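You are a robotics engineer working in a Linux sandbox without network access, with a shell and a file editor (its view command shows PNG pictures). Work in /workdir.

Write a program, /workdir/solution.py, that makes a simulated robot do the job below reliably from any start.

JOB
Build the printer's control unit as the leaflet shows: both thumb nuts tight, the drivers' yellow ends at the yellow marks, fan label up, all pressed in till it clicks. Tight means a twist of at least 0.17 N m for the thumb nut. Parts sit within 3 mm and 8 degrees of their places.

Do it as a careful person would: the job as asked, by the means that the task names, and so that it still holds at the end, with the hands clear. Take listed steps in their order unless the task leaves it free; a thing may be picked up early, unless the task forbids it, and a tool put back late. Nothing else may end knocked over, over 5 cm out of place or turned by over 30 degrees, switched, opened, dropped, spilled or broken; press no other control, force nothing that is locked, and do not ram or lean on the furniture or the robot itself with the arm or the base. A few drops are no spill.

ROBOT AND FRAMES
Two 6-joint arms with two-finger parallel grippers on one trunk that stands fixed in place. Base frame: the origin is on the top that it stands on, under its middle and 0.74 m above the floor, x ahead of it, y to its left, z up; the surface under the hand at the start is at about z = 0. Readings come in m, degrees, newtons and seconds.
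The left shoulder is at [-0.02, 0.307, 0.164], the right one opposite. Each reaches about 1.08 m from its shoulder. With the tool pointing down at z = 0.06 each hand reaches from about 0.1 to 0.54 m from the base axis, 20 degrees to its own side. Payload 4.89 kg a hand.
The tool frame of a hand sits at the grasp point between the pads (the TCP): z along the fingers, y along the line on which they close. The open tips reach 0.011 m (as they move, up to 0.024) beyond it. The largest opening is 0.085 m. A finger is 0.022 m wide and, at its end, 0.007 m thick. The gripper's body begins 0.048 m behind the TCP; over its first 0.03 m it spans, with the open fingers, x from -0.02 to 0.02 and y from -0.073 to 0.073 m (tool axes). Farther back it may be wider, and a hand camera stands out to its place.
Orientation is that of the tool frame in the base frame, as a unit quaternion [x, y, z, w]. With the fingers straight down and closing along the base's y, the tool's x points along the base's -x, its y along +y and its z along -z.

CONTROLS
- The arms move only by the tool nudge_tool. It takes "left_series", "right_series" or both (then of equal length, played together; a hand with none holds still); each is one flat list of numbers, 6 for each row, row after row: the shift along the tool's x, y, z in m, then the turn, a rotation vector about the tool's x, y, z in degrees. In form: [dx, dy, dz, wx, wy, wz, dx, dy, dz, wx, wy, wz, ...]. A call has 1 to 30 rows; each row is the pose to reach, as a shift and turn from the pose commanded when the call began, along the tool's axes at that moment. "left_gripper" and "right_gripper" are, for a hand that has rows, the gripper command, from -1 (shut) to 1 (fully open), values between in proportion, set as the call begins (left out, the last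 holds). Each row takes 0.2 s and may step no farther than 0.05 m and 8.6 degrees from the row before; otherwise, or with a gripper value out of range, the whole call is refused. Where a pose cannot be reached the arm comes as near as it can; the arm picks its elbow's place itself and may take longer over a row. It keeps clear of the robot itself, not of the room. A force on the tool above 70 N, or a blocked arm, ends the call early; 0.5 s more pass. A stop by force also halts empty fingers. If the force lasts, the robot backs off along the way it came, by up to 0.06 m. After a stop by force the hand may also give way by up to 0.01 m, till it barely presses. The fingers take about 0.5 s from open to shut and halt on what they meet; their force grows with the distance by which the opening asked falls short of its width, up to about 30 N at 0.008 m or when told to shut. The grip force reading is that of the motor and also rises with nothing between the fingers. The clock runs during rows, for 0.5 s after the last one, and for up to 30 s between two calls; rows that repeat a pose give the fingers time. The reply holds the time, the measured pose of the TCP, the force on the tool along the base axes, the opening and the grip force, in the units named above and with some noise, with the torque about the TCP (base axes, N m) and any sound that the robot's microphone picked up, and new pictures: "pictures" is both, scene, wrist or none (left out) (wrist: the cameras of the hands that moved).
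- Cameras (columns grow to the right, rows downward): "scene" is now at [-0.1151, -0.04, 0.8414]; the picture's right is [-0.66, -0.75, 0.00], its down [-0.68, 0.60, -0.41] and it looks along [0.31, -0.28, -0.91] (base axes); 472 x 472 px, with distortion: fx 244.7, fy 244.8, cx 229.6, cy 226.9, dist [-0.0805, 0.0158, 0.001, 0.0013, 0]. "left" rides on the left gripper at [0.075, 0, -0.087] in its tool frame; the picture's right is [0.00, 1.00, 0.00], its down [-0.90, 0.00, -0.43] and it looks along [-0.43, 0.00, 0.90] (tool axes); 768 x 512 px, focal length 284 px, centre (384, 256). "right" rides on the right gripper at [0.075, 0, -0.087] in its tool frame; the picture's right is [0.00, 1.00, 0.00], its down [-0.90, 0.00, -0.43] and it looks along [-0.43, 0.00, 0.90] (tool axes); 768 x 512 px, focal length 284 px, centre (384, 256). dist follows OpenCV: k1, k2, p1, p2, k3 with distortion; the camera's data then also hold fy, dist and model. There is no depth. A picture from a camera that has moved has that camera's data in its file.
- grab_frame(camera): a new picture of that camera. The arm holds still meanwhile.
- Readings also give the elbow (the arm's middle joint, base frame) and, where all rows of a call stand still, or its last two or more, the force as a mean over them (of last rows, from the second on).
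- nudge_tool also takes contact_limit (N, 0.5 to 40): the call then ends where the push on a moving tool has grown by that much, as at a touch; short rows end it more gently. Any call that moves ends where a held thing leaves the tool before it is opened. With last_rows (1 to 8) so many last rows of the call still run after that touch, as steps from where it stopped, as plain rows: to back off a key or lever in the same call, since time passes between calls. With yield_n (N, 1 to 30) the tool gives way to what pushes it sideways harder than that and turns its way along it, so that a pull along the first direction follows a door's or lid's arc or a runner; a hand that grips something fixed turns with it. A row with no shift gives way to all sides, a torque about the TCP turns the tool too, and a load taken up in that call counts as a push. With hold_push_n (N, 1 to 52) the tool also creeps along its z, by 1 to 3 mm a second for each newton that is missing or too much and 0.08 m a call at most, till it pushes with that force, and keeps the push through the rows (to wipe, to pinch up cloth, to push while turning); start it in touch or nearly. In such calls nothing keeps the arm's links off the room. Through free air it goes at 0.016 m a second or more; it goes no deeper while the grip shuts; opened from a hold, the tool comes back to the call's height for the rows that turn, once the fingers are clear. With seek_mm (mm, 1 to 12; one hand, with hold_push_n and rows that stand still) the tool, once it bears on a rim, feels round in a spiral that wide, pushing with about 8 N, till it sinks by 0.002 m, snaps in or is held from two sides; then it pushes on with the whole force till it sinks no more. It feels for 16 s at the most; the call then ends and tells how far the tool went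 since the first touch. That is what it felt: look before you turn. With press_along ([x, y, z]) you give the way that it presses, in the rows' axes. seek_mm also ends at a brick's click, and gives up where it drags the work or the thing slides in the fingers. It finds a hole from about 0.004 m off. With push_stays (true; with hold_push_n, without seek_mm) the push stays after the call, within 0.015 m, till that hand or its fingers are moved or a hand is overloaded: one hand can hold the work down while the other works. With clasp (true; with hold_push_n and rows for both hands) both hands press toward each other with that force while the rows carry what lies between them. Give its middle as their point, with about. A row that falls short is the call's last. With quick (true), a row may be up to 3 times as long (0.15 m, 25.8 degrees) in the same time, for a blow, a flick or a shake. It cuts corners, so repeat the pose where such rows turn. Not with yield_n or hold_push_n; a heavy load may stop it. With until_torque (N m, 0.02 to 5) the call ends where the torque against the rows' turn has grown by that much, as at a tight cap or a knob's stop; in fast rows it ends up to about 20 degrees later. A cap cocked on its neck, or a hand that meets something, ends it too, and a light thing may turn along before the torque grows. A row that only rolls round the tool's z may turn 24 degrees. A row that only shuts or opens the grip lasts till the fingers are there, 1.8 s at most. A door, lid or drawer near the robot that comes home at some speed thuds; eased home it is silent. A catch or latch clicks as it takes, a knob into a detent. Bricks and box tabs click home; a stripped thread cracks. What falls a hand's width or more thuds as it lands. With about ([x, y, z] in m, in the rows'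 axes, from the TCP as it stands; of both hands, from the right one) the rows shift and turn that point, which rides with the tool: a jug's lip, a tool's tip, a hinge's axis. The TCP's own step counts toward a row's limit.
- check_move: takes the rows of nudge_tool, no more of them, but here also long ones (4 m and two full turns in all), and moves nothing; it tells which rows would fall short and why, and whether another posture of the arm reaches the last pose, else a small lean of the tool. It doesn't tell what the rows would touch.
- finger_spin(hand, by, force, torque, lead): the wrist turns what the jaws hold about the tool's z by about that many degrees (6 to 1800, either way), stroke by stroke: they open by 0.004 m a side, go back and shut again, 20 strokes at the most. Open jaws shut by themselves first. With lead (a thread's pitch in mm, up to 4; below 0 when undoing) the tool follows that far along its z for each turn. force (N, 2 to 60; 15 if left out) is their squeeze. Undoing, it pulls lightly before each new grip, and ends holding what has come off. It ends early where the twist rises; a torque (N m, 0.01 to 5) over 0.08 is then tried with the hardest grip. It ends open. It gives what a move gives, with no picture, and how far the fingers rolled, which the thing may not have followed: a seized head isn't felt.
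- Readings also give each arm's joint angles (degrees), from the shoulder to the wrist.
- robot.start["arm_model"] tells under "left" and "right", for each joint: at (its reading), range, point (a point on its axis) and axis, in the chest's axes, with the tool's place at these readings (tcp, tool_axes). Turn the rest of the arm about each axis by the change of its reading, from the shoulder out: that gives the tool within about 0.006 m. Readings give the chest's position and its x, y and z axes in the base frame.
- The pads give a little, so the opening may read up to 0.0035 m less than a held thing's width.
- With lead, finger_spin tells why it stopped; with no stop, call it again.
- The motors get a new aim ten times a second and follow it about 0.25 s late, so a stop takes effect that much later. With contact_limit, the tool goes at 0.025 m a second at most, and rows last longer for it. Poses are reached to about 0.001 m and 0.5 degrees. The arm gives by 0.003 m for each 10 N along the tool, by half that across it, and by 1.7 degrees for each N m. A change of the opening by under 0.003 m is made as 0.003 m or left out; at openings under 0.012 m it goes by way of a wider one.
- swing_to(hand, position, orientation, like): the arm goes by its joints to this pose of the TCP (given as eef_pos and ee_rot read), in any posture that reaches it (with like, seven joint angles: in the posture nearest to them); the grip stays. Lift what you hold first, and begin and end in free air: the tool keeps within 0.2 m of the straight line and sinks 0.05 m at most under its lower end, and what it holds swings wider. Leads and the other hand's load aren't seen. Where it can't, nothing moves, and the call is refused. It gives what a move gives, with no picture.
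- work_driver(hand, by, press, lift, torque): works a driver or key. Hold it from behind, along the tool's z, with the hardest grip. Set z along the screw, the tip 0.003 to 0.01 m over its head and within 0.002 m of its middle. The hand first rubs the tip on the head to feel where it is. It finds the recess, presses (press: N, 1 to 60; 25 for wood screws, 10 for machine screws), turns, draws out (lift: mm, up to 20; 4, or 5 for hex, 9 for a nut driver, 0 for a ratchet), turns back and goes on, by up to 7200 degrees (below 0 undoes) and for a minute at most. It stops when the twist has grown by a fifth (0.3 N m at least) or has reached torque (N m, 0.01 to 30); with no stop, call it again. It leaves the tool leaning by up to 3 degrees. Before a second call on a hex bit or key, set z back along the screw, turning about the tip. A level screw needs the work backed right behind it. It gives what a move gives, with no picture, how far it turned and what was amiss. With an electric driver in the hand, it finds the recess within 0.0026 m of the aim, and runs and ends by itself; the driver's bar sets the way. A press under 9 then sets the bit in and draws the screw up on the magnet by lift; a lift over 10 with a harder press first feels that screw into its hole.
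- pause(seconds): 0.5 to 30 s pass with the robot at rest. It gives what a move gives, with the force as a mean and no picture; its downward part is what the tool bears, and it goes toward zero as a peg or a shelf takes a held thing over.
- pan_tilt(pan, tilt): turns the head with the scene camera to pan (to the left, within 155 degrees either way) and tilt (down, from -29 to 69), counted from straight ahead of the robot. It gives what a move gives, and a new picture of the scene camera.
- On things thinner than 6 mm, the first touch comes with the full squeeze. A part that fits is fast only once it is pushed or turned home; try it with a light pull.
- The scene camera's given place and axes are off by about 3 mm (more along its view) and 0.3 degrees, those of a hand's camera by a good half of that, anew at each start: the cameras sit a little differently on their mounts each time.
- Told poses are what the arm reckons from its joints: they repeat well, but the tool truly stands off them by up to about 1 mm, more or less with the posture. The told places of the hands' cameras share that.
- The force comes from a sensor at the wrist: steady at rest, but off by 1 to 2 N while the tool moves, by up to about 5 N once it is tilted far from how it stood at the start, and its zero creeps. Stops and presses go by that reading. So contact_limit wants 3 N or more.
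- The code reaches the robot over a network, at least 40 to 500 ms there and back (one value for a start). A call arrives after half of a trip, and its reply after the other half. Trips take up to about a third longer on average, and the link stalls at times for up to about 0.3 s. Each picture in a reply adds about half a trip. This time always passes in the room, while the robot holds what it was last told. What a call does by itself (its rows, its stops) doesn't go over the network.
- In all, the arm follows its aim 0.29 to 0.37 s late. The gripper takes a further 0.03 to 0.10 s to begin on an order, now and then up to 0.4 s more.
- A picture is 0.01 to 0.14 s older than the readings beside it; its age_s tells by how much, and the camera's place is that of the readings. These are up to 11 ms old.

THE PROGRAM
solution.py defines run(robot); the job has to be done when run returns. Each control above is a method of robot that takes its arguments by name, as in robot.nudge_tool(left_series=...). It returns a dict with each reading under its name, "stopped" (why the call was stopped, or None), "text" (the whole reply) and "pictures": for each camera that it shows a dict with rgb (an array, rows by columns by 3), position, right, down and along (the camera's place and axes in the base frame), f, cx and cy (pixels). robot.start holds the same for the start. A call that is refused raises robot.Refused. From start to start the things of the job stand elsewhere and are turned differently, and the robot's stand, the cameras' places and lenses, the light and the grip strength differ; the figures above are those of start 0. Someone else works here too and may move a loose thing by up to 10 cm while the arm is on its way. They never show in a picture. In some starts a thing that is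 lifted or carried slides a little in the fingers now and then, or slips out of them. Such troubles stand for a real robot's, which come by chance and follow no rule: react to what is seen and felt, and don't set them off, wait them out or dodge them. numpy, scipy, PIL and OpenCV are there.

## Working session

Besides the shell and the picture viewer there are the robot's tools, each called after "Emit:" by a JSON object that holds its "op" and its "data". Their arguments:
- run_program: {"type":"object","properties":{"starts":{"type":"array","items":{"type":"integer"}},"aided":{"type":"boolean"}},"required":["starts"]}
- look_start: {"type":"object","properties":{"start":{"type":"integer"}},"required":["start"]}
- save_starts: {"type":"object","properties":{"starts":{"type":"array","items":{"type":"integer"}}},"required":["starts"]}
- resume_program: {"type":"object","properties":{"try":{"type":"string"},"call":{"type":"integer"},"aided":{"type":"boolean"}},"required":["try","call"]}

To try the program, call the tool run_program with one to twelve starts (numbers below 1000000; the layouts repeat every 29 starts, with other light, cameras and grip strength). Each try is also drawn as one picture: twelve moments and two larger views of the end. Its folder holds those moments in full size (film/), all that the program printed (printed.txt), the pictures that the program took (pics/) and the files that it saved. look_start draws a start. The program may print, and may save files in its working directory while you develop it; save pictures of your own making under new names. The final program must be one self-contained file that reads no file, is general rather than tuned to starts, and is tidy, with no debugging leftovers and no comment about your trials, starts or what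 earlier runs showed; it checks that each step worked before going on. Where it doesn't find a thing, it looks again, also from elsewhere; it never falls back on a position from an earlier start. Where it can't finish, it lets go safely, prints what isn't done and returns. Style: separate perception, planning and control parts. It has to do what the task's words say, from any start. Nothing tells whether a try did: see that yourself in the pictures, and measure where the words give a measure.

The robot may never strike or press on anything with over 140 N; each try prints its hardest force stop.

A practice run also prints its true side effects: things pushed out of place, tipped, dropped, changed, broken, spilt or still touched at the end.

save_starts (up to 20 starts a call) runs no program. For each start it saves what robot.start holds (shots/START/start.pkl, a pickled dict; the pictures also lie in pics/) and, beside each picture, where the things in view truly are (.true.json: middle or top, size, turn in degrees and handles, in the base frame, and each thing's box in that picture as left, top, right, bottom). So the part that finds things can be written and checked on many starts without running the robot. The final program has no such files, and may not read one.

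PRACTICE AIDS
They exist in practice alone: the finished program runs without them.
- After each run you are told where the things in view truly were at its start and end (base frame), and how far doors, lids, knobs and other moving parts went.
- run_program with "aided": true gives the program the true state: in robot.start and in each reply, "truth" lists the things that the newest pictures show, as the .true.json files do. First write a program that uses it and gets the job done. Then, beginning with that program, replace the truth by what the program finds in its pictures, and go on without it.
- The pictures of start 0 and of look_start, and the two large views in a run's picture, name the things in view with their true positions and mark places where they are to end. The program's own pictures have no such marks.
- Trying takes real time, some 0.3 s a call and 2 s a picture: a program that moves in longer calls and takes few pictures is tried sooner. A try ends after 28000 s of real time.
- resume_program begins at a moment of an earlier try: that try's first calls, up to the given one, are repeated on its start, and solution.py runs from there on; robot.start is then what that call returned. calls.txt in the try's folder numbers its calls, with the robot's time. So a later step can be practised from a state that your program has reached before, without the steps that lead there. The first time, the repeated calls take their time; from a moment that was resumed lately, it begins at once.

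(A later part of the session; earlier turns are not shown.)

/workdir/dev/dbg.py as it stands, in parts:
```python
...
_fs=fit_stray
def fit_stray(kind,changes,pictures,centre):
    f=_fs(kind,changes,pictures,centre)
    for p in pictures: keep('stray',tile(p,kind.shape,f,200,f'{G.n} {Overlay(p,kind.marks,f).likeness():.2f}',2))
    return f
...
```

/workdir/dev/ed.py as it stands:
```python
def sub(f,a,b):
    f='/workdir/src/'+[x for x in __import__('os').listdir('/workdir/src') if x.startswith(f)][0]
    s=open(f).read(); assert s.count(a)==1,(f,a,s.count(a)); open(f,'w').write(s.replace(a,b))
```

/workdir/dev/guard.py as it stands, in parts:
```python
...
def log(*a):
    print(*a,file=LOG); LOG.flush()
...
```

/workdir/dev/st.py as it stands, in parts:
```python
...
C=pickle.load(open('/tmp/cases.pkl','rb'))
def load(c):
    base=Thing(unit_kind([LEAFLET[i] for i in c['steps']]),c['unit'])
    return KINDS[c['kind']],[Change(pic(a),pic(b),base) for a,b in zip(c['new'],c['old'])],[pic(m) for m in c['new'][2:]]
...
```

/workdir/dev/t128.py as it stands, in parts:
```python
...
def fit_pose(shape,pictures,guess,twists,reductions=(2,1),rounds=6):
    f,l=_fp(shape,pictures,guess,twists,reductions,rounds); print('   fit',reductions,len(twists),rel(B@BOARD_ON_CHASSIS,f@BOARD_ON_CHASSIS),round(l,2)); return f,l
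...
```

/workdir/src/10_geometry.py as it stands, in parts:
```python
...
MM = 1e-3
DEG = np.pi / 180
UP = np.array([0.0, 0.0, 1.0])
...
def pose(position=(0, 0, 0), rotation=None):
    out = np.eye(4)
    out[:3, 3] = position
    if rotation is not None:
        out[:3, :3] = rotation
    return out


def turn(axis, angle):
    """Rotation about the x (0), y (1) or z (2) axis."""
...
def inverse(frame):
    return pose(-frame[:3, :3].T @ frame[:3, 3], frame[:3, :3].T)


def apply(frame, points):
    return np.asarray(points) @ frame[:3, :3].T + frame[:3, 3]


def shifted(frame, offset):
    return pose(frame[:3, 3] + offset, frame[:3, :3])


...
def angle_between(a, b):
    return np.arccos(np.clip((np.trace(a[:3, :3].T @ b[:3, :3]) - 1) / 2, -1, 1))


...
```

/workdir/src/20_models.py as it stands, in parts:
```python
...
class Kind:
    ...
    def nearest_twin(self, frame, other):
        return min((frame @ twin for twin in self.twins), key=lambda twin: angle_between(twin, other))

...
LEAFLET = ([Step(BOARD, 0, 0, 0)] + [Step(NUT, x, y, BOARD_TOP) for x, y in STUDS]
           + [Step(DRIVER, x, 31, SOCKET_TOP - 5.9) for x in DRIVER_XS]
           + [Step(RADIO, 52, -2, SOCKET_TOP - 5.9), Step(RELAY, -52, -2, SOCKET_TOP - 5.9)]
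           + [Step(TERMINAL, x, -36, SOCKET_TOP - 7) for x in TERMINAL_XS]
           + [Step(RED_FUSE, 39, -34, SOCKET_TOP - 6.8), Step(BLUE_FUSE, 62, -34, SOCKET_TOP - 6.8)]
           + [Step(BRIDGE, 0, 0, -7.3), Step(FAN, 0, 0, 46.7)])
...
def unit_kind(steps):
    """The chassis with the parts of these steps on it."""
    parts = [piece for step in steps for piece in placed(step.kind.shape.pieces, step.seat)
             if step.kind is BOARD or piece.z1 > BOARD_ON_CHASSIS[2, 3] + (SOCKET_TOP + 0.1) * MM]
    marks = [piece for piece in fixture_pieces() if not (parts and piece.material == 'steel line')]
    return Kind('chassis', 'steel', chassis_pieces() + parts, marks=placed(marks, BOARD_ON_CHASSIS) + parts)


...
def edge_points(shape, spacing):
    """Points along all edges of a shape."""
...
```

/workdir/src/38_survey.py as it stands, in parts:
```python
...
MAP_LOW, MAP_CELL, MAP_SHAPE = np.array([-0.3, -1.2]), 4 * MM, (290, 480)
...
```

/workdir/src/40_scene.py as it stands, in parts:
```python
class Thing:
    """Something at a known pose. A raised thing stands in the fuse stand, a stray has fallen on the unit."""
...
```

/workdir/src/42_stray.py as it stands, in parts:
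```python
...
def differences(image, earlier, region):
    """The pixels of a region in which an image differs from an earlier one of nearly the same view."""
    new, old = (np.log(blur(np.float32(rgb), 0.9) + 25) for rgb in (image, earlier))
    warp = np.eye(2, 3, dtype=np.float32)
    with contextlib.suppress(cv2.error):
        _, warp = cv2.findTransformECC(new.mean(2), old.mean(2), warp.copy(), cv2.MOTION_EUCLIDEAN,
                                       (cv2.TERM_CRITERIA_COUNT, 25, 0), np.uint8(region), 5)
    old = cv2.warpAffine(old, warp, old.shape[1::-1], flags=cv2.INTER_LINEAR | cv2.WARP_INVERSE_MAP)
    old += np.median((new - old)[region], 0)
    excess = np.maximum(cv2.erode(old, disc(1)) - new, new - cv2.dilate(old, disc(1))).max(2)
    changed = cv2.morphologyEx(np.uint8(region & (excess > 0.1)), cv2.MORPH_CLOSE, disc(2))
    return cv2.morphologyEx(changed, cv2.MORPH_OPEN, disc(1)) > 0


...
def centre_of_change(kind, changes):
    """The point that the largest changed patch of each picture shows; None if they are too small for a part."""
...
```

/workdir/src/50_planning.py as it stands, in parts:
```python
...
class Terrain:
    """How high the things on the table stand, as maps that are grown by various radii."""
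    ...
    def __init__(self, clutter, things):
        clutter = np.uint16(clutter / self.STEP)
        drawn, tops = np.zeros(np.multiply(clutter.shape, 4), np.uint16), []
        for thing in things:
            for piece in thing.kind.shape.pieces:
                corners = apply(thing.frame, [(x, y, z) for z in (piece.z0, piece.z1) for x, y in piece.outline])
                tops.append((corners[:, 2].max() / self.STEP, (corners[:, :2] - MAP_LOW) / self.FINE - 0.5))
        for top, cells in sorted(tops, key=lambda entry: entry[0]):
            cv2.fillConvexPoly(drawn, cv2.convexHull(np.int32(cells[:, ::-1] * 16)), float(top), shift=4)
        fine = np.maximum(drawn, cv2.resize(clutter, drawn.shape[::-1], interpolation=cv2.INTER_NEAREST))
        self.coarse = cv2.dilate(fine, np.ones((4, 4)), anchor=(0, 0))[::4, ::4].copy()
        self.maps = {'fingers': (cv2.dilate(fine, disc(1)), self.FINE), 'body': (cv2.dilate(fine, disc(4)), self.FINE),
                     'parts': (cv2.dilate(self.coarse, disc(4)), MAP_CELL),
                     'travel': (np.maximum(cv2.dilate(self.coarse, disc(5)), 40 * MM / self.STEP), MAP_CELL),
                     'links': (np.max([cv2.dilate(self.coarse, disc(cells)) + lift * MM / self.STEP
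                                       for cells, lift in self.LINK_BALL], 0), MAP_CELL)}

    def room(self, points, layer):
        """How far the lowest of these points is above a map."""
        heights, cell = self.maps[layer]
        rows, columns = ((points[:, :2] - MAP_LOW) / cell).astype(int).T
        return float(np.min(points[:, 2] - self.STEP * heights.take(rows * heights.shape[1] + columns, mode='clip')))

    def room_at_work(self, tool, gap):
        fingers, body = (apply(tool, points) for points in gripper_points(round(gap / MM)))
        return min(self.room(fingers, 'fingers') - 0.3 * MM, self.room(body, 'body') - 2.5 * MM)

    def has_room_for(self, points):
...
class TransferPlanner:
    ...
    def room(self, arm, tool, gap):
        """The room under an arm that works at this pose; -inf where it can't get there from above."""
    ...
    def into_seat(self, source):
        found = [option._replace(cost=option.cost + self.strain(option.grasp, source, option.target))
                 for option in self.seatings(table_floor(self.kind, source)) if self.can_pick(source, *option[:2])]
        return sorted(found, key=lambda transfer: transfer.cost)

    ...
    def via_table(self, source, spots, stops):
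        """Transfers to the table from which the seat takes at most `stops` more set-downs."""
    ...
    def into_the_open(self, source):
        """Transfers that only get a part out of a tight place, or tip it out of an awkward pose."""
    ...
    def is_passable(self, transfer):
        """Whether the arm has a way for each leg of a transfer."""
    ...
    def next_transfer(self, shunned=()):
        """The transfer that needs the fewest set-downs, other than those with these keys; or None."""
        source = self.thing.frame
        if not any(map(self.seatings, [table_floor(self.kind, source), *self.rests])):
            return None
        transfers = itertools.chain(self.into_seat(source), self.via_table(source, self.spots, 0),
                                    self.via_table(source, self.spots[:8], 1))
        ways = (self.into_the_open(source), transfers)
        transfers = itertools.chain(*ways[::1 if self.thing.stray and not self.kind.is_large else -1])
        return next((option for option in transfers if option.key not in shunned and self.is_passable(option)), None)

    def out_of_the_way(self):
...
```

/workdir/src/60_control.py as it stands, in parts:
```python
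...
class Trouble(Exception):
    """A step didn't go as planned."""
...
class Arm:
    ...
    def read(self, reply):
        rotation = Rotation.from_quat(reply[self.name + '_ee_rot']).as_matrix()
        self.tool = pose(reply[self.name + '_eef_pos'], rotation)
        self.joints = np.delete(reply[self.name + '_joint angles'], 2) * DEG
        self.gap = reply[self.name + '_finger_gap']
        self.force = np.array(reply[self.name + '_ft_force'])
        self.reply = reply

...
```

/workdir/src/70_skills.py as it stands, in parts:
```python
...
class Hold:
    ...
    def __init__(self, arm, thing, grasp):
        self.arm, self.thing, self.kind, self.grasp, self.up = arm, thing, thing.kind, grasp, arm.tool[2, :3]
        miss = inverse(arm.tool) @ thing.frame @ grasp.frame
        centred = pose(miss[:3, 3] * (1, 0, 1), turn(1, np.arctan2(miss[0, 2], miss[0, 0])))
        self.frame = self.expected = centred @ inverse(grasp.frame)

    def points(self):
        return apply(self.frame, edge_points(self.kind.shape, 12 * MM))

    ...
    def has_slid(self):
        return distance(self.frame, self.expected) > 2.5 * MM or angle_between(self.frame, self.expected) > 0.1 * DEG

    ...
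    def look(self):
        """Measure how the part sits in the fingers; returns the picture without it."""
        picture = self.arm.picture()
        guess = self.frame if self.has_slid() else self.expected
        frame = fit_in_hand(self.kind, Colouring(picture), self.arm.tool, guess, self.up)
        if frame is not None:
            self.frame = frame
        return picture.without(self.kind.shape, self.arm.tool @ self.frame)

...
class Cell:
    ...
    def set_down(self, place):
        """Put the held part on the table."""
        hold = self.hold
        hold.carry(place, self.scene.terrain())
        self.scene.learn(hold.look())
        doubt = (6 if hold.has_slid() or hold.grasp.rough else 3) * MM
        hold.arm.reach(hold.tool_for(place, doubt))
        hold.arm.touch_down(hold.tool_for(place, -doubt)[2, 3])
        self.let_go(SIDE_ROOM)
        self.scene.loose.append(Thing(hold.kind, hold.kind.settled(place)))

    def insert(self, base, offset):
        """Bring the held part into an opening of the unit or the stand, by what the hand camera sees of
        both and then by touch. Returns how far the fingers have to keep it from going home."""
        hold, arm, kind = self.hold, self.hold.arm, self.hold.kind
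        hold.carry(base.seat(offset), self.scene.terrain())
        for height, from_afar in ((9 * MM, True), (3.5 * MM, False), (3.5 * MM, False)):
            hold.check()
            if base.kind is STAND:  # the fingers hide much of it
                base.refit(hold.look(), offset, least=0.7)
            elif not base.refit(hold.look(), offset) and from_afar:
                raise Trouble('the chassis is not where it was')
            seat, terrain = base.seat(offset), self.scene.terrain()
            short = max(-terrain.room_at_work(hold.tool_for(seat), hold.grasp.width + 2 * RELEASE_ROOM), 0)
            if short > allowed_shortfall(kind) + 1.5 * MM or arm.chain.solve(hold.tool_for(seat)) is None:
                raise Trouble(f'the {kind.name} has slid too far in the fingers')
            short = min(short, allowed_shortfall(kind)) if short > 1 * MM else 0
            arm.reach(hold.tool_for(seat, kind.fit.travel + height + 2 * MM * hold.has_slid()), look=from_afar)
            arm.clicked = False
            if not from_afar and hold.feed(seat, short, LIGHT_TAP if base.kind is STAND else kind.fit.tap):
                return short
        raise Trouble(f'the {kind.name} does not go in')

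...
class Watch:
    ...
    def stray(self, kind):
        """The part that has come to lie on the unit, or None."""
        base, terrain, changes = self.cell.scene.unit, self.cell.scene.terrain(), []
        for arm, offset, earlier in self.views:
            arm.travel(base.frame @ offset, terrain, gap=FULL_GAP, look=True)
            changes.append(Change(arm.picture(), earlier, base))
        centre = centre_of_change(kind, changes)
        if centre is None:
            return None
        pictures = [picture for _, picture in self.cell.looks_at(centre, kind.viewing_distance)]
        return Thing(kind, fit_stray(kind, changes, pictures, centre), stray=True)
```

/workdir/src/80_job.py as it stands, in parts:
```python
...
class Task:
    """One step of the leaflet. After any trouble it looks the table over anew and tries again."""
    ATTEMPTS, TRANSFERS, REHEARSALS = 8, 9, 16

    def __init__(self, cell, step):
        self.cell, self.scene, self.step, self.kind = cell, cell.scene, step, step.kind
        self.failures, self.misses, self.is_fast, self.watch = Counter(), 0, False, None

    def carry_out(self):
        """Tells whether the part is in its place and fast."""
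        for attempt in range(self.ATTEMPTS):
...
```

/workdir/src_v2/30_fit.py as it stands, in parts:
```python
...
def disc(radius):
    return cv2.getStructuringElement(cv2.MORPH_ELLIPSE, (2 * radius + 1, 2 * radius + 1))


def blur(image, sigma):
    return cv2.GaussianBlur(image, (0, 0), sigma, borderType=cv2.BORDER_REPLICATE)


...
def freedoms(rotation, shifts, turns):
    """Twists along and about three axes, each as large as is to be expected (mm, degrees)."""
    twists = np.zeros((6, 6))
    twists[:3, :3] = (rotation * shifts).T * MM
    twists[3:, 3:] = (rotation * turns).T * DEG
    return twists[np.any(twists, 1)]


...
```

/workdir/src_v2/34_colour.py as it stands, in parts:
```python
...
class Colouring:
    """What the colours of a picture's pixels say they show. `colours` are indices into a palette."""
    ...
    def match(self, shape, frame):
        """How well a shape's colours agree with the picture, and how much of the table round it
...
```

```bash
cd /workdir; grep -H -A3 "inhand board NONE" runs/02[0-7]_start*/log.txt | cut -c1-200; cat src/30_fit.py | sed -n 1,254p
```

```text
runs/027_start204/log.txt:[73 282s] inhand board NONE 0.07 [0. 0. 0.] [0. 0. 0.]
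runs/027_start204/log.txt-[73 282s] refit chassis True 0.0 [0. 0. 0.] [0. 0. 0.] z 0.0 0.0s
runs/027_start204/log.txt:[74 288s] inhand board NONE 0.07 [0. 0. 0.] [0. 0. 0.]
runs/027_start204/log.txt-[74 288s] refit chassis True 0.76 [ 1.1 -0.3  0. ] [ 0.  0. -0.] z 0.0 0.6s
runs/027_start204/log.txt-[76 299s] feed board True short 0.0 calls 1 [-0.9 -1.2 -0.2] [-0.7  0.8  0.5] tool [ 0.9 -1.2  0. ]
runs/027_start204/log.txt-[78 302s] press [8] calls 1 click False moved [-0.3  0.6 -0.6] gap 0.0161
--
runs/027_start205/log.txt:[23 114s] inhand board NONE 0.31 [0. 0. 0.] [0. 0. 0.]
runs/027_start205/log.txt-[23 114s] refit chassis True 0.85 [-0.4 -0.1  0. ] [ 0.   0.  -0.1] z 0.0 1.4s
runs/027_start205/log.txt-[49 173s] feel board False rim 16.9 probes 24 moved [-0.6  0.1  1.9] F [ 0.9 -0.3 -1.8]
runs/027_start205/log.txt-[49 173s] feed board False short 0.0 calls 25 [ 0.2 -0.1 18.9] [-0.1 -0.1  0.1] tool [ 9.5 -0.1 -0. ]
--
runs/027_start207/log.txt:[26 110s] inhand board NONE 0.25 [0. 0. 0.] [0. 0. 0.]
runs/027_start207/log.txt-[28 123s] let_go board foot z -0.7 F [0.2 0.3 1.4]
runs/027_start207/log.txt-[45 178s] refit chassis True 0.79 [ 0.2  1.2 -0.1] [0.  0.  0.1] z 0.0 0.9s
runs/027_start207/log.txt-[45 178s] survey [ 0.2095 -0.3121  0.    ] 92 ['board', 'fan bridge', 'fuse stand'] 62s
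--
runs/027_start210/log.txt:[23 99s] inhand board NONE 0.21 [0. 0. 0.] [0. 0. 0.]
runs/027_start210/log.txt-[25 113s] let_go board foot z -1.4 F [0.  0.8 0. ]
runs/027_start210/log.txt-[27 118s] plan board left final  lean 20 20 w 16.0 area 282 [ 0.2665 -0.0409] 1.9s
runs/027_start210/log.txt-[29 122s] see board L0.68 A0.64 B1.00 OK [0.1035 0.1405 0.0133] [0. 0. 1.] [ 2.9  1.5 -0.5] [0. 0. 0.] [('control board', [-0.5, 0.5, 0.7], 0)]
--
runs/027_start214/log.txt:[22 98s] inhand board NONE 0.23 [0. 0. 0.] [0. 0. 0.]
runs/027_start214/log.txt-[22 98s] refit chassis True 0.7 [0. 0. 0.] [0. 0. 0.] z 0.0 0.2s
runs/027_start214/log.txt:[23 107s] inhand board NONE 0.15 [0. 0. 0.] [0. 0. 0.]
runs/027_start214/log.txt-[23 107s] refit chassis True 0.67 [0.9 0.2 0. ] [ 0.   0.  -0.2] z 0.0 1.6s
runs/027_start214/log.txt-[35 139s] feel board True rim 6.2 probes 10 moved [-0.6  0.5 -1.6] F [-5.3  2.7  2.9]
runs/027_start214/log.txt-[38 144s] walled True 2.7


# =============================================================================
# Perception: pictures, drawing shapes into them and fitting their poses
# =============================================================================

class Picture:
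    """A pinhole picture with the pose of its camera (x right, y down, z along)."""

    def __init__(self, rgb, eye, focal, centre, usable=None):
        self.rgb, self.eye, self.focal, self.centre = rgb, eye, focal, np.asarray(centre, float)
        self.usable = np.ones(rgb.shape[:2], bool) if usable is None else usable
        self.size, self.balance = np.array(rgb.shape[1::-1]), None

    @classmethod
    def from_reply(cls, data):
        rgb, focal, centre = np.asarray(data['rgb']), data['f'], (data['cx'], data['cy'])
        usable = None
        if data.get('dist') is not None:
            lens = np.array([[focal, 0, centre[0]], [0, data.get('fy', focal), centre[1]], [0, 0, 1]])
            ideal = np.array([[focal, 0, centre[0]], [0, focal, centre[1]], [0, 0, 1]])
            u, v = cv2.initUndistortRectifyMap(lens, np.asarray(data['dist'], float), None, ideal,
                                               rgb.shape[1::-1], cv2.CV_32FC1)
            usable = (u >= 0) & (v >= 0) & (u <= rgb.shape[1] - 1) & (v <= rgb.shape[0] - 1)
            rgb = cv2.remap(rgb, u, v, cv2.INTER_CUBIC, borderMode=cv2.BORDER_REPLICATE)
        eye = pose(data['position'], axes_from(data['along'], np.asarray(data['down'], float)))
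        return cls(rgb, eye, focal, np.array(centre) - 0.5, usable)

    def reduced(self, factor):
        if factor == 1:
            return self
        size = self.size // factor
        cut = np.s_[:size[1] * factor, :size[0] * factor]
        rgb = cv2.resize(self.rgb[cut], size, interpolation=cv2.INTER_AREA)
        usable = cv2.resize(self.usable[cut] * np.uint8(255), size, interpolation=cv2.INTER_AREA)
        return Picture(rgb, self.eye, self.focal / factor, (self.centre + 0.5) / factor - 0.5, usable == 255)

    def project(self, points):
        local = apply(inverse(self.eye), points)
        return self.centre + self.focal * local[..., :2] / np.maximum(local[..., 2:], 5 * MM)

    def rays(self, pixels):
        local = (np.asarray(pixels) - self.centre) / self.focal
        return np.concatenate([local, np.ones_like(local[..., :1])], -1) @ self.eye[:3, :3].T

    def on_level(self, pixels, z):
        """The points at height z that these pixels show."""
        rays = self.rays(pixels)
        return self.eye[:3, 3] + rays * (z - self.eye[2, 3]) / np.minimum(rays[..., 2:], -1e-3)

    def shows(self, points):
        pixels = np.round(self.project(points)).astype(int)
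        inside = np.all((pixels >= 0) & (pixels < self.size), -1)
        pixels = np.clip(pixels, 0, self.size - 1)
        return inside & self.usable[pixels[..., 1], pixels[..., 0]]

    def window(self, shape, frame, margin, clip=True):
        """Left, top, right and bottom of the pixels round a shape."""
        pixels = self.project(apply(frame, shape.vertices))
        low = np.floor(pixels.min(0)).astype(int) - margin
        high = np.ceil(pixels.max(0)).astype(int) + margin + 1
        if clip:
            low, high = np.clip(low, 0, self.size), np.clip(high, 0, self.size)
        return (*low, *high)

    def draw(self, shape, frame, window, fine=1):
        """Shade numbers and inverse depths of a shape, with fine x fine samples a pixel."""
        left, top, right, bottom = window
        size = np.array([right - left, bottom - top]) * fine
        shades, nearness = np.zeros(size[::-1], np.uint16), np.zeros(size[::-1], np.float32)
        local = inverse(self.eye) @ frame
        points, normals = apply(local, shape.vertices), shape.normals @ local[:3, :3].T
        offsets = np.sum(normals * apply(local, shape.anchors), 1)
        focal, centre = self.focal * fine, (self.centre - (left, top) + 0.5) * fine - 0.5
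        near = 1 / np.maximum(points[:, 2], 5 * MM)
        pixels = centre + focal * points[:, :2] * near[:, None]
        columns = ((np.arange(size[0]) - centre[0]) / focal).astype(np.float32)
        rows = ((np.arange(size[1]) - centre[1]) / focal).astype(np.float32)[:, None]
        shown = np.flatnonzero(offsets < -1e-4)
        corners = pixels[shape.faces[shown]]
        low, high = np.maximum(corners.min(1), 0).astype(int), np.minimum(corners.max(1) + 2, size).astype(int)
        faces = zip(np.int32(np.round((corners - low[:, None]) * 16)), low.tolist(), high.tolist(),
                    (normals[shown] / offsets[shown, None]).tolist(), near[shape.faces[shown]].max(1).tolist(),
                    shape.shade_of[shown])
        for outline, (u0, v0), (u1, v1), (a, b, c), nearest, shade in faces:
            if u1 > u0 and v1 > v0:
                plane = np.minimum(a * columns[u0:u1] + (b * rows[v0:v1] + c), nearest)
                plane *= cv2.fillConvexPoly(np.zeros(plane.shape, np.uint8), outline, 1, shift=4)
                so_far = nearness[v0:v1, u0:u1]
                shades[v0:v1, u0:u1][plane > so_far] = shade
                np.maximum(so_far, plane, out=so_far)
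        return shades, nearness

    def covered_by(self, shape, frame, margin):
        """The pixels that show a shape or lie within a margin of it."""
        shades, _ = self.draw(shape, frame, (0, 0, *self.size))
        return cv2.dilate(shades, disc(margin)) > 0

    def only(self, pixels):
        picture = Picture(self.rgb, self.eye, self.focal, self.centre, self.usable & pixels)
        picture.balance = self.balance
        return picture

    def without(self, shape, frame):
        return self.only(~self.covered_by(shape, frame, 4))

    def within(self, shape, frame, margin):
        """The picture with all left out that isn't a margin (m) inside of a shape's outline."""
        width = int(margin * self.focal / (self.eye[2, 3] - apply(frame, shape.centre)[2]))
        return self.only(cv2.erode(np.uint8(self.covered_by(shape, frame, 0)), disc(width)) > 0)

    def behind(self, spheres):
        """The pixels in which spheres, given as rows of (x, y, z, radius), hide what lies on the table."""
        rays = self.rays(np.moveaxis(np.indices(self.size // 4), 0, -1) * 4 + 1.5)
        rays /= np.linalg.norm(rays, axis=2, keepdims=True)
        hidden = np.zeros(rays.shape[:2], bool)
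        for offset, radius in zip(spheres[:, :3] - self.eye[:3, 3], spheres[:, 3]):
            along = rays @ offset
            inside = along ** 2 - offset @ offset + radius ** 2
            entry = self.eye[2, 3] + rays[..., 2] * (along - np.sqrt(np.abs(inside)))
            hidden |= (along > 0) & (inside > 0) & (entry > 25 * MM)
        return cv2.resize(np.uint8(hidden.T), self.size, interpolation=cv2.INTER_NEAREST) > 0


def disc(radius):
    return cv2.getStructuringElement(cv2.MORPH_ELLIPSE, (2 * radius + 1, 2 * radius + 1))


def blur(image, sigma):
    return cv2.GaussianBlur(image, (0, 0), sigma, borderType=cv2.BORDER_REPLICATE)


def local_mean(image, weight, sigma):
    return blur(image * weight[..., None], sigma) / (blur(weight, sigma)[..., None] + 1e-12)


class Overlay:
    """A shape drawn over a picture, each shade in the colour that the picture has there."""
    FINE, SOFTNESS, DETAIL = 3, 1.05, 3.0

    def __init__(self, picture, shape, frame):
        self.picture, self.shape = picture, shape
        self.window = left, top, right, bottom = picture.window(shape, frame, 9)
        self.empty = min(right - left, bottom - top) < 12
        if self.empty:
            return
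        self.seen = blur(picture.rgb[top:bottom, left:right] / np.float32(255), 0.6)
        fine, nearness = picture.draw(shape, frame, self.window, self.FINE)
        middle = np.s_[self.FINE // 2::self.FINE, self.FINE // 2::self.FINE]
        self.shades = fine[middle]
        lettering = cv2.dilate(shape.lettered[self.shades], disc(2)) > 0
        self.usable = np.float32(picture.usable[top:bottom, left:right] & ~lettering)
        self.nearness = cv2.dilate(np.ascontiguousarray(nearness[middle]), np.ones((5, 5)))
        self.active = (self.nearness > 0) & (self.usable > 0)
        self.empty = self.active.sum() < 30
        if self.empty:
            return
        outside = self.usable * (self.nearness == 0)
        self.ground = local_mean(self.seen, outside + np.float32(1e-4) * self.usable, 2.5)
        self.colours = np.zeros((len(shape.materials), 3), np.float32)
        self.colours += self._shade_means(self.seen)
        for _ in range(2):
            self.colours = np.clip(self.colours + self._shade_means(self.seen - self.paint(fine)), 0, 1)
        self.painted = self.paint(fine)
        self.residual = self.detail(self.seen - self.painted)[self.active]

    def _shade_means(self, image):
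        shades, weight, count = self.shades.ravel(), self.usable.ravel(), len(self.colours)
        sums = [np.bincount(shades, image[..., i].ravel() * weight, count) for i in range(3)]
        area = np.bincount(shades, weight, count)
        fallback = image[self.active].mean(0)
        return ((np.column_stack(sums) + 0.01 * fallback) / (area[:, None] + 0.01)).astype(np.float32)

    def paint(self, fine):
        table = np.zeros((len(self.colours), 4), np.float32)
        table[1:, :3], table[0, 3] = self.colours[1:], 1
        layers = cv2.resize(np.take(table, fine, 0), self.seen.shape[1::-1], interpolation=cv2.INTER_AREA)
        layers = blur(layers, self.SOFTNESS)
        return layers[..., :3] + layers[..., 3:] * self.ground

    def detail(self, image):
        return image - local_mean(image, self.usable + np.float32(1e-4), self.DETAIL)

    def likeness(self):
        """How well the drawn edges match those in the picture, from -1 to 1."""
        if self.empty:
            return 0.0
        seen, painted = self.detail(self.seen)[self.active], self.detail(self.painted)[self.active]
        return float(np.sum(seen * painted) / np.sqrt(np.sum(seen ** 2) * np.sum(painted ** 2) + 1e-12))

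    def slopes(self, twists, centre):
        """How the drawing changes under each of these twists of the shape."""
        rows, columns = np.nonzero(self.active)
        pixels = np.column_stack([columns + self.window[0], rows + self.window[1]])
        points = self.picture.eye[:3, 3] + self.picture.rays(pixels) / self.nearness[self.active][:, None]
        along_u = cv2.Sobel(self.painted, -1, 1, 0, ksize=1, scale=0.5)[self.active]
        along_v = cv2.Sobel(self.painted, -1, 0, 1, ksize=1, scale=0.5)[self.active]
        change, out = np.zeros_like(self.seen), []
        for twist in twists:
            moved = points + 1e-5 * (twist[:3] + np.cross(twist[3:], points - centre))
            flow = (self.picture.project(moved) - pixels) / 1e-5
            change[self.active] = -along_u * flow[:, :1] - along_v * flow[:, 1:]
            out.append(self.detail(change)[self.active].ravel())
        return np.column_stack(out).astype(float)

    def weights(self):
        size = np.sum(self.residual ** 2, 1)
        scale = max(2.5 * np.mean(size), 1e-5)
        return np.repeat(1 / (scale + size), 3)


def freedoms(rotation, shifts, turns):
    """Twists along and about three axes, each as large as is to be expected (mm, degrees)."""
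    twists = np.zeros((6, 6))
    twists[:3, :3] = (rotation * shifts).T * MM
    twists[3:, 3:] = (rotation * turns).T * DEG
    return twists[np.any(twists, 1)]


ON_TABLE = freedoms(np.eye(3), (8, 8, 0), (0, 0, 12))
ON_SUPPORT = freedoms(np.eye(3), (8, 8, 1.5), (0, 0, 12))


def likeness_of(shape, pictures, frame):
    return np.mean([Overlay(picture, shape, frame).likeness() for picture in pictures])


def fit_pose(shape, pictures, guess, twists, reductions=(2, 1), rounds=6):
    """Move a shape along the given twists till its edges lie on those in the pictures.

    Returns the pose and its likeness.
    """
    centre, amounts, frame, overlays = apply(guess, shape.centre), np.zeros(len(twists)), guess, []
    for factor in reductions:
        views = [picture.reduced(factor) for picture in pictures]
        if factor == 1 < reductions[0] and likeness_of(shape, views, guess) > likeness_of(shape, views, frame):
            amounts, frame = np.zeros(len(twists)), guess
        for _ in range(rounds):
            overlays = [Overlay(view, shape, frame) for view in views]
            normal, pull, sweep = np.eye(len(twists)), -amounts, 0.0
            for overlay in overlays:
                if not overlay.empty:
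                    slopes = overlay.slopes(twists, centre)
                    weighted = slopes.T * overlay.weights() / 4
                    normal, pull = normal + weighted @ slopes, pull + weighted @ overlay.residual.ravel()
            step = 1.3 * np.linalg.solve(normal, pull)
            amounts = amounts + step
            before, frame = frame, twisted(guess, amounts @ twists, centre)
            for view in views:
                moves = view.project(apply(frame, shape.vertices)) - view.project(apply(before, shape.vertices))
                sweep = max(sweep, np.abs(moves).max())
            if sweep < 0.08:
                break
    return frame, float(np.mean([overlay.likeness() for overlay in overlays]))
```

```bash
cd /workdir; nproc; cat > /tmp/e1.py <<'EOF'
exec(open('/workdir/dev/ed.py').read())
sub('70','''        self.frame = self.expected = centred @ inverse(grasp.frame)
''','''        self.frame = self.expected = centred @ inverse(grasp.frame)
        self.is_seen = False
''')
sub('70','''        if frame is not None:
            self.frame = frame
        return picture''','''        self.is_seen = frame is not None
        if self.is_seen:
            self.frame = frame
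        return picture''')
sub('70','''        doubt = (6 if hold.has_slid() or hold.grasp.rough else 3) * MM
''','''        doubt = (6 if hold.has_slid() or hold.grasp.rough else 3) * MM
        doubt += 0.2 * hold.kind.shape.radius * (hold.thing.stray or not hold.is_seen)
''')
sub('70','''            seat, terrain = base.seat(offset), self.scene.terrain()
            short =''','''            if kind.is_large and not hold.is_seen:
                raise Trouble(f'the {kind.name} does not look as it should in the fingers')
            seat, terrain = base.seat(offset), self.scene.terrain()
            short =''')
sub('50','''        transfers = itertools.chain(self.into_seat(source), self.via_table(source, self.spots, 0),
                                    self.via_table(source, self.spots[:8], 1))
        ways = (self.into_the_open(source), transfers)
        transfers = itertools.chain(*ways[::1 if self.thing.stray and not self.kind.is_large else -1])
        return next((option for option in transfers if option.key not in shunned and self.is_passable(option)), None)
''','''        ways = [self.via_table(source, self.spots, 0), self.via_table(source, self.spots[:8], 1), self.into_the_open(source)]
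        if not self.thing.stray:
            ways.insert(0, self.into_seat(source))
        elif not self.kind.is_large:
            ways = ways[2:]
        return next((option for option in itertools.chain(*ways)
                     if option.key not in shunned and self.is_passable(option)), None)
''')
sub('80','= 8, 9, 16','= 8, 14, 16')
EOF
python /tmp/e1.py; grep -n "is_large\|is_squat" src/20_models.py; cat dev/rp.py | head -60; grep -n "MAP_CELL *=\|MAP_LOW" src/38_survey.py | head
```

```text
2
190:        self.is_large, self.is_squat = self.shape.radius > 40 * MM, size[2] < 0.8 * min(size[:2])
197:        if self.is_large and self.is_squat:
# replay of the pictures of a run
exec(open('/workdir/dev/lib.py').read())
KINDS['fuse stand']=STAND
def metas(run):
    out=[]
    with open(f'/workdir/runs/{run}/meta.pkl','rb') as f:
        while True:
            try: out.append(pickle.load(f))
            except EOFError: break
    hand={m['n']:m['hand'] for m in out if m['tag']=='pic'}; pm={m['n']:m for m in out if m['tag']=='pic'}
    files=sorted((f[:-5] for f in glob.glob(f'/workdir/runs/{run}/pics/*.json') if not f.split('/')[-1].startswith('000')),key=lambda f:int(f.split('/')[-1].split('_')[0])); base={}; i=0
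    for m in out:
        if m['tag']=='pic' and m['n'] not in base:
            j=i
            while j<len(files) and np.linalg.norm(np.array(json.load(open(files[j]+'.json'))['position'])-m['eye'][:3,3])>0.009: j+=1
            if j<len(files): base[m['n']]=files[j]; i=j+1
    for m in out: m['run']=run; m['hand']=hand.get(m['n']); m['file']=base.get(m['n'])
    out=[m for m in out if m['file']]
    if int(run[:3])<=18:
        mount={}
        for h in ('left','right'):
            m=next(m for m in out if m['tag']=='pic' and m['hand']==h); p=pic(m); mount[h]=HandCamera(p,m['tool'],m['gap']).mount
        for m in out: m['eye']=pm[m['n']]['tool']@mount[m['hand']]; m['gap']=pm[m['n']]['gap']
    else:
        for m in out: m['gap']=pm[m['n']]['gap']
    return out
class _B: pass
def pic(m):
    base=m['file']
    d=json.load(open(base+'.json')); rgb=cv2.imread(base+'.png')[...,::-1].copy()
    p=Picture(rgb,m['eye'],d['f'],np.array((d['cx'],d['cy']))-0.5,cv2.imdecode(np.frombuffer(m['usable'],np.uint8),0)>0)
    p.balance=_B(); p.balance.cast=m['cast']; return p
def sheet(ims,n,name='a'):
    ims=list(ims)
    while len(ims)%n: ims.append(np.zeros_like(ims[0]))
    cv2.imwrite(f'/workdir/v/{name}.png',np.vstack([np.hstack(ims[i:i+n]) for i in range(0,len(ims),n)])[...,::-1])
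def rel(a,b):
    d=inverse(a)@b; return f'{np.round(d[:3,3]*1e3,1)} {np.round(Rotation.from_matrix(d[:3,:3]).as_rotvec(degrees=True),1)}'
RUNS=lambda n: sorted(os.path.basename(r) for r in glob.glob(f'/workdir/runs/{n}_start*'))
7:MAP_LOW, MAP_CELL, MAP_SHAPE = np.array([-0.3, -1.2]), 4 * MM, (290, 480)
8:MAP_POINTS = MAP_LOW + (np.moveaxis(np.indices(MAP_SHAPE), 0, -1) + 0.5) * MAP_CELL
90:        depths = MAP_POINTS[..., 0] - np.maximum.accumulate(np.where(heights > 0, MAP_LOW[0], MAP_POINTS[..., 0]), 0)
```

```bash
cd /workdir; grep -H "inhand fan.*NONE" runs/0[12]*_start*/log.txt | cut -c1-140; cat > dev/t131.py <<'EOF'
exec(open('/workdir/dev/st.py').read())
import multiprocessing as mp
if len(sys.argv)>1: exec(open(sys.argv[1]).read())
def one(i):
    c=C[i]; T=c['true']; t=time.time()
    kind,ch,cl=load(c); centre=centre_of_change(kind,ch); f=None
    if centre is not None:
        base=Thing(unit_kind([LEAFLET[j] for j in c['steps']]),c['unit'])
        f=fit_stray(kind,ch,cl,centre,Terrain(np.zeros(MAP_SHAPE),[base])) if fit_stray.__code__.co_argcount>4 else fit_stray(kind,ch,cl,centre)
    e=None if T is None or f is None else np.round((apply(f,kind.shape.centre)-T['centre'])*1e3,1)
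    tilt=None if f is None else round(np.degrees(np.arccos(f[2,2])))
    bad=(T is None)!=(f is None) or (e is not None and (np.linalg.norm(e)>4.5 or abs(tilt-T['tilt'])>25))
    return i,bad,(i,c['run'][-3:],c['kind'],len(cl),T and (np.round(T['centre'],3),T['tilt']),e,tilt,None if centre is None or T is None else np.round((centre-T['centre'])*1e3))
with mp.Pool(2) as p: R=p.map(one,range(len(C)),1)
for i,bad,r in R:
    if bad: print(*r)
print(sum(b for _,b,_ in R),'bad of',len(R))
EOF
time python dev/t131.py
```

```text
runs/025_start178/log.txt:[930 2920s] inhand fan bridge NONE 0.11 [0. 0. 0.] [0. 0. 0.]
runs/025_start196/log.txt:[487 1423s] inhand fan bridge NONE 0.24 [0. 0. 0.] [0. 0. 0.]
runs/025_start196/log.txt:[488 1429s] inhand fan bridge NONE 0.28 [0. 0. 0.] [0. 0. 0.]
runs/025_start199/log.txt:[421 1384s] inhand fan bridge NONE 0.06 [0. 0. 0.] [0. 0. 0.]
runs/025_start199/log.txt:[448 1477s] inhand fan bridge NONE 0.02 [0. 0. 0.] [0. 0. 0.]
runs/027_start209/log.txt:[63 228s] inhand fan NONE 0.07 [0. 0. 0.] [0. 0. 0.]
runs/027_start214/log.txt:[80 258s] inhand fan bridge NONE 0.41 [0. 0. 0.] [0. 0. 0.]
0 196 board 2 (array([ 0.217, -0.354,  0.04 ]), 10) [-1.2 -3.2 -5.5] 5 [ -2.  -5. -43.]
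1 196 thumb nut 2 (array([ 0.177, -0.295,  0.023]), 180) [ 2.3 -0.9 -2.1] 16 [ -0.   5. -10.]
3 203 thumb nut 2 (array([ 0.318, -0.409,  0.025]), 180) [-1.9  0.4 -5.3] 41 [-1. -6. -2.]
4 203 thumb nut 2 (array([ 0.318, -0.409,  0.025]), 180) [ 0.8 -1.7 -4.3] 16 [ 2. -2. -8.]
6 204 board 2 (array([ 0.275, -0.047,  0.046]), 15) [ 2.4 11.4 -5.2] 5 [  3.  19. -35.]
7 204 red fuse 2 (array([ 0.293, -0.045,  0.009]), 90) [-6.8  1.7  1.4] 97 [-4. -1.  4.]
8 204 red fuse 2 (array([ 0.293, -0.045,  0.009]), 90) [-6.9  1.8  1.6] 95 [-4. -1.  4.]
9 204 red fuse 2 (array([ 0.293, -0.045,  0.009]), 90) [-6.8  1.9  1.5] 97 [-4. -1.  5.]
10 204 driver 2 (array([ 0.284, -0.182,  0.037]), 79) [-1.1 -0.5  5.6] 79 [-2.  5. -4.]
17 207 terminal block 2 None None 117 None
18 207 terminal block 2 None None 148 None
20 207 relay 2 (array([ 0.252, -0.336,  0.034]), 90) [-2.   3.4 -6.9] 20 [ -0.   7. -17.]
23 208 red fuse 2 None None 84 None
24 208 red fuse 2 None None 82 None
25 208 red fuse 2 None None 107 None
27 208 thumb nut 2 (array([0.27 , 0.013, 0.015]), 180) [ 1.7 -0.2 -4.2] 20 [-0.  1. -6.]
28 208 thumb nut 2 (array([0.27 , 0.013, 0.015]), 180) [ 0.3 -2.1 -6.8] 12 [-2.  2. -9.]
29 208 thumb nut 2 (array([0.27 , 0.013, 0.015]), 180) [ 1.1 -1.6 -5.8] 17 [-1.  2. -8.]
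31 209 fan 2 (array([ 0.346, -0.382,  0.042]), 26) [-0.2 -2.4 -7.3] 25 [ -4.   9. -32.]
36 210 fan 2 None None 45 None
39 210 relay 2 (array([ 0.274, -0.002,  0.031]), 149) [  4.6   6.  -24. ] 20 [  5.  13. -31.]
40 210 relay 2 (array([ 0.274, -0.002,  0.031]), 149) [ 4.7 -7.9  4. ] 41 [ -1. -13.  12.]
46 212 radio 2 (array([ 0.303, -0.489,  0.015]), 100) [ 0.1 -0.2 -4.9] 94 [ 2. -3.  0.]
53 213 driver 2 (array([ 0.326, -0.461,  0.026]), 105) [  0.3   1.9 -13.4] 103 [  1.   9. -26.]
55 213 radio 2 (array([ 0.399, -0.586,  0.015]), 100) [ -8.5 -10.5  22.4] 30 [-2.  0.  7.]
56 213 radio 2 (array([ 0.399, -0.586,  0.015]), 100) [-5.7 -6.8 10.2] 111 [-2. -1.  5.]
57 213 fan 0 (array([ 0.352, -0.537,  0.032]), 0) None None None
27 bad of 65
real	3m45.887s
user	7m24.914s
sys	0m1.446s
```

```bash
cd /workdir; cp src/42_stray.py /tmp/42_old.py; cat > /tmp/e2.py <<'EOF'
exec(open('/workdir/dev/ed.py').read())
sub('42','''    """The pixels of a region in which an image differs from an earlier one of nearly the same view."""
    new, old = (np.log(blur(np.float32(rgb), 0.9) + 25) for rgb in (image, earlier))
''','''    """The pixels of a region in which an image differs from an earlier one of nearly the same view,
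    by more than a shadow would make it."""
    def contrast(shift):
        change = new - np.roll(old, shift, (0, 1))
        light = change.mean(2)
        return np.max([np.ptp(change, axis=2) / 0.13, light / 0.2, -light / 0.42], 0)

    new, old = (np.log(blur(np.float32(rgb), 1.3) + 25) for rgb in (image, earlier))
''')
sub('42','''    excess = np.maximum(cv2.erode(old, disc(1)) - new, new - cv2.dilate(old, disc(1))).max(2)
    changed = cv2.morphologyEx(np.uint8(region & (excess > 0.1)), cv2.MORPH_CLOSE, disc(2))
''','''    changed = region & (np.min([contrast(shift) for shift in itertools.product((-1, 0, 1), repeat=2)], 0) > 1)
    changed = cv2.morphologyEx(np.uint8(changed), cv2.MORPH_CLOSE, disc(2))
''')
s=open('/workdir/src/42_stray.py').read()
s=s[:s.index('def fit_stray')]+'''def fit_stray(kind, changes, pictures, centre, terrain):
    """The pose of a part that lies anyhow near a point: searched by the changes, then fitted to close pictures."""
    def score(frame, shifts):
        return sum(change.scores(kind.shape, frame, shifts) for change in changes)

    def merit(fit):
        frame, likeness = fit
        low, high = terrain.rest_lifts(apply(frame, outline))
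        colours = score(frame, np.zeros((1, 3)))[0] / abs(options[0][0]) + np.mean([c.match(kind.shape, frame)[0] for c in close])
        return likeness + 0.4 * colours - 30 * max(low - MM, -high - MM, 0)

    tilts = [np.eye(3)] + [turn(axis, tilt * DEG) for axis in (0, 1) for tilt in (14, -14) if kind.is_large]
    rotations = [turn(2, yaw * DEG) @ tilt @ rest[:3, :3] for rest in kind.rests for tilt in tilts for yaw in range(0, 360, 10)]
    if not kind.is_large:
        rotations += list(Rotation.random(600, 0).as_matrix())
    grid = np.array([(x, y, 0) for x in range(-5, 6) for y in range(-5, 6)]) * (0.07 * min(kind.shape.radius, 0.05) + 0.5 * MM)
    outline, close, options = edge_points(kind.shape, kind.shape.radius / 3), [Colouring(p) for p in pictures], []
    for rotation in rotations:
        frame = pose(centre - rotation @ kind.shape.centre, rotation)
        low, high = terrain.rest_lifts(apply(frame, outline) + grid[:, None])
        shifts = np.vstack([grid + np.outer(low + share * (high - low), UP) for share in (0.1, 0.5, 0.9)])
        scores = score(frame, shifts)
        options.append((scores.max(), shifted(frame, shifts[np.argmax(scores)])))
    options.sort(key=lambda option: -option[0])
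    guesses = []
    for _, frame in options[:120]:
        if all(angle_between(kind.nearest_twin(frame, other), other) > (12 if kind.is_large else 30) * DEG for other in guesses):
            guesses.append(frame)
    twists, views = freedoms(np.eye(3), (4, 4, 3), (15, 15, 15)), pictures + [change.picture for change in changes]
    fits = [fit_pose(kind.marks, views, guess, twists, (4, 2, 1) if kind.is_large else (2, 1)) for guess in guesses[:12]]
    return max(fits, key=merit)[0]
'''
open('/workdir/src/42_stray.py','w').write(s)
sub('50','''    def room(self, points, layer):
        """How far the lowest of these points is above a map."""
        heights, cell = self.maps[layer]
        rows, columns = ((points[:, :2] - MAP_LOW) / cell).astype(int).T
        return float(np.min(points[:, 2] - self.STEP * heights.take(rows * heights.shape[1] + columns, mode='clip')))
''','''    def room(self, points, layer):
        """How far the lowest of these points is above a map."""
        heights, cell = self.maps[layer]
        cells = ((points[..., :2] - MAP_LOW) / cell).astype(int) @ (heights.shape[1], 1)
        return np.min(points[..., 2] - self.STEP * heights.take(cells, mode='clip'), -1)

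    def rest_lifts(self, points):
        """The least and the most by which a thing with these points has to be raised to rest on what is there."""
        return -self.room(points, 'core'), -self.room(points, 'fingers')
''')
sub('50','''                     'parts': (''','''                     'core': (cv2.erode(fine, disc(2)), self.FINE),
                     'parts': (''')
sub('70','''fit_stray(kind, changes, pictures, centre), stray=True)''','''fit_stray(kind, changes, pictures, centre, Terrain(0 * self.cell.scene.clutter, [base])), stray=True)''')
EOF
python /tmp/e2.py; sed -i 's/def fit_stray(kind,changes,pictures,centre):/def fit_stray(kind,changes,pictures,centre,terrain):/; s/f=_fs(kind,changes,pictures,centre)/f=_fs(kind,changes,pictures,centre,terrain)/' dev/dbg.py; sed -i 's/^    kind,ch,cl=load(c); centre/    kind,ch,cl=load(c); centre/' dev/t131.py; time python dev/t131.py
```

```text
1 196 thumb nut 2 (array([ 0.177, -0.295,  0.023]), 180) [ 2.  -0.3 -4. ] 18 [ 1. -0.  1.]
3 203 thumb nut 2 (array([ 0.318, -0.409,  0.025]), 180) [-0.4 -5.5  5.1] 108 [1. 0. 0.]
4 203 thumb nut 2 (array([ 0.318, -0.409,  0.025]), 180) [ -4.3 -27.3  27.9] 89 [-18. -36.  84.]
6 204 board 2 (array([ 0.275, -0.047,  0.046]), 15) [2.4 6.9 0.5] 15 [  5.  20. -32.]
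7 204 red fuse 2 (array([ 0.293, -0.045,  0.009]), 90) [-7.1  2.3  5.9] 108 [-3.  1.  2.]
9 204 red fuse 2 (array([ 0.293, -0.045,  0.009]), 90) [-6.5  1.8  0.7] 87 [-3.  1.  2.]
21 207 relay 0 None None 58 None
27 208 thumb nut 2 (array([0.27 , 0.013, 0.015]), 180) [ 1.3 -4.1 10.6] 173 [-1. -0. -3.]
28 208 thumb nut 2 (array([0.27 , 0.013, 0.015]), 180) [ 1.2 -3.9 11. ] 174 [-1. -0. -4.]
29 208 thumb nut 2 (array([0.27 , 0.013, 0.015]), 180) [ 1.  -4.7 10.2] 175 [-1.  0. -4.]
36 210 fan 2 None None 45 None
42 211 relay 2 (array([ 0.285, -0.106,  0.032]), 90) [-4.5 -0.5 -4.1] 3 [-1.  3.  2.]
55 213 radio 2 (array([ 0.399, -0.586,  0.015]), 100) [0.2 3.7 4.2] 101 [ 3.  3. -4.]
13 bad of 65
numpy/_core/fromnumeric.py:3860: RuntimeWarning: Mean of empty slice.
  return _methods._mean(a, axis=axis, dtype=dtype,
numpy/_core/_methods.py:144: RuntimeWarning: invalid value encountered in scalar divide
  ret = ret.dtype.type(ret / rcount)

real	4m8.164s
user	8m8.453s
sys	0m0.875s
```

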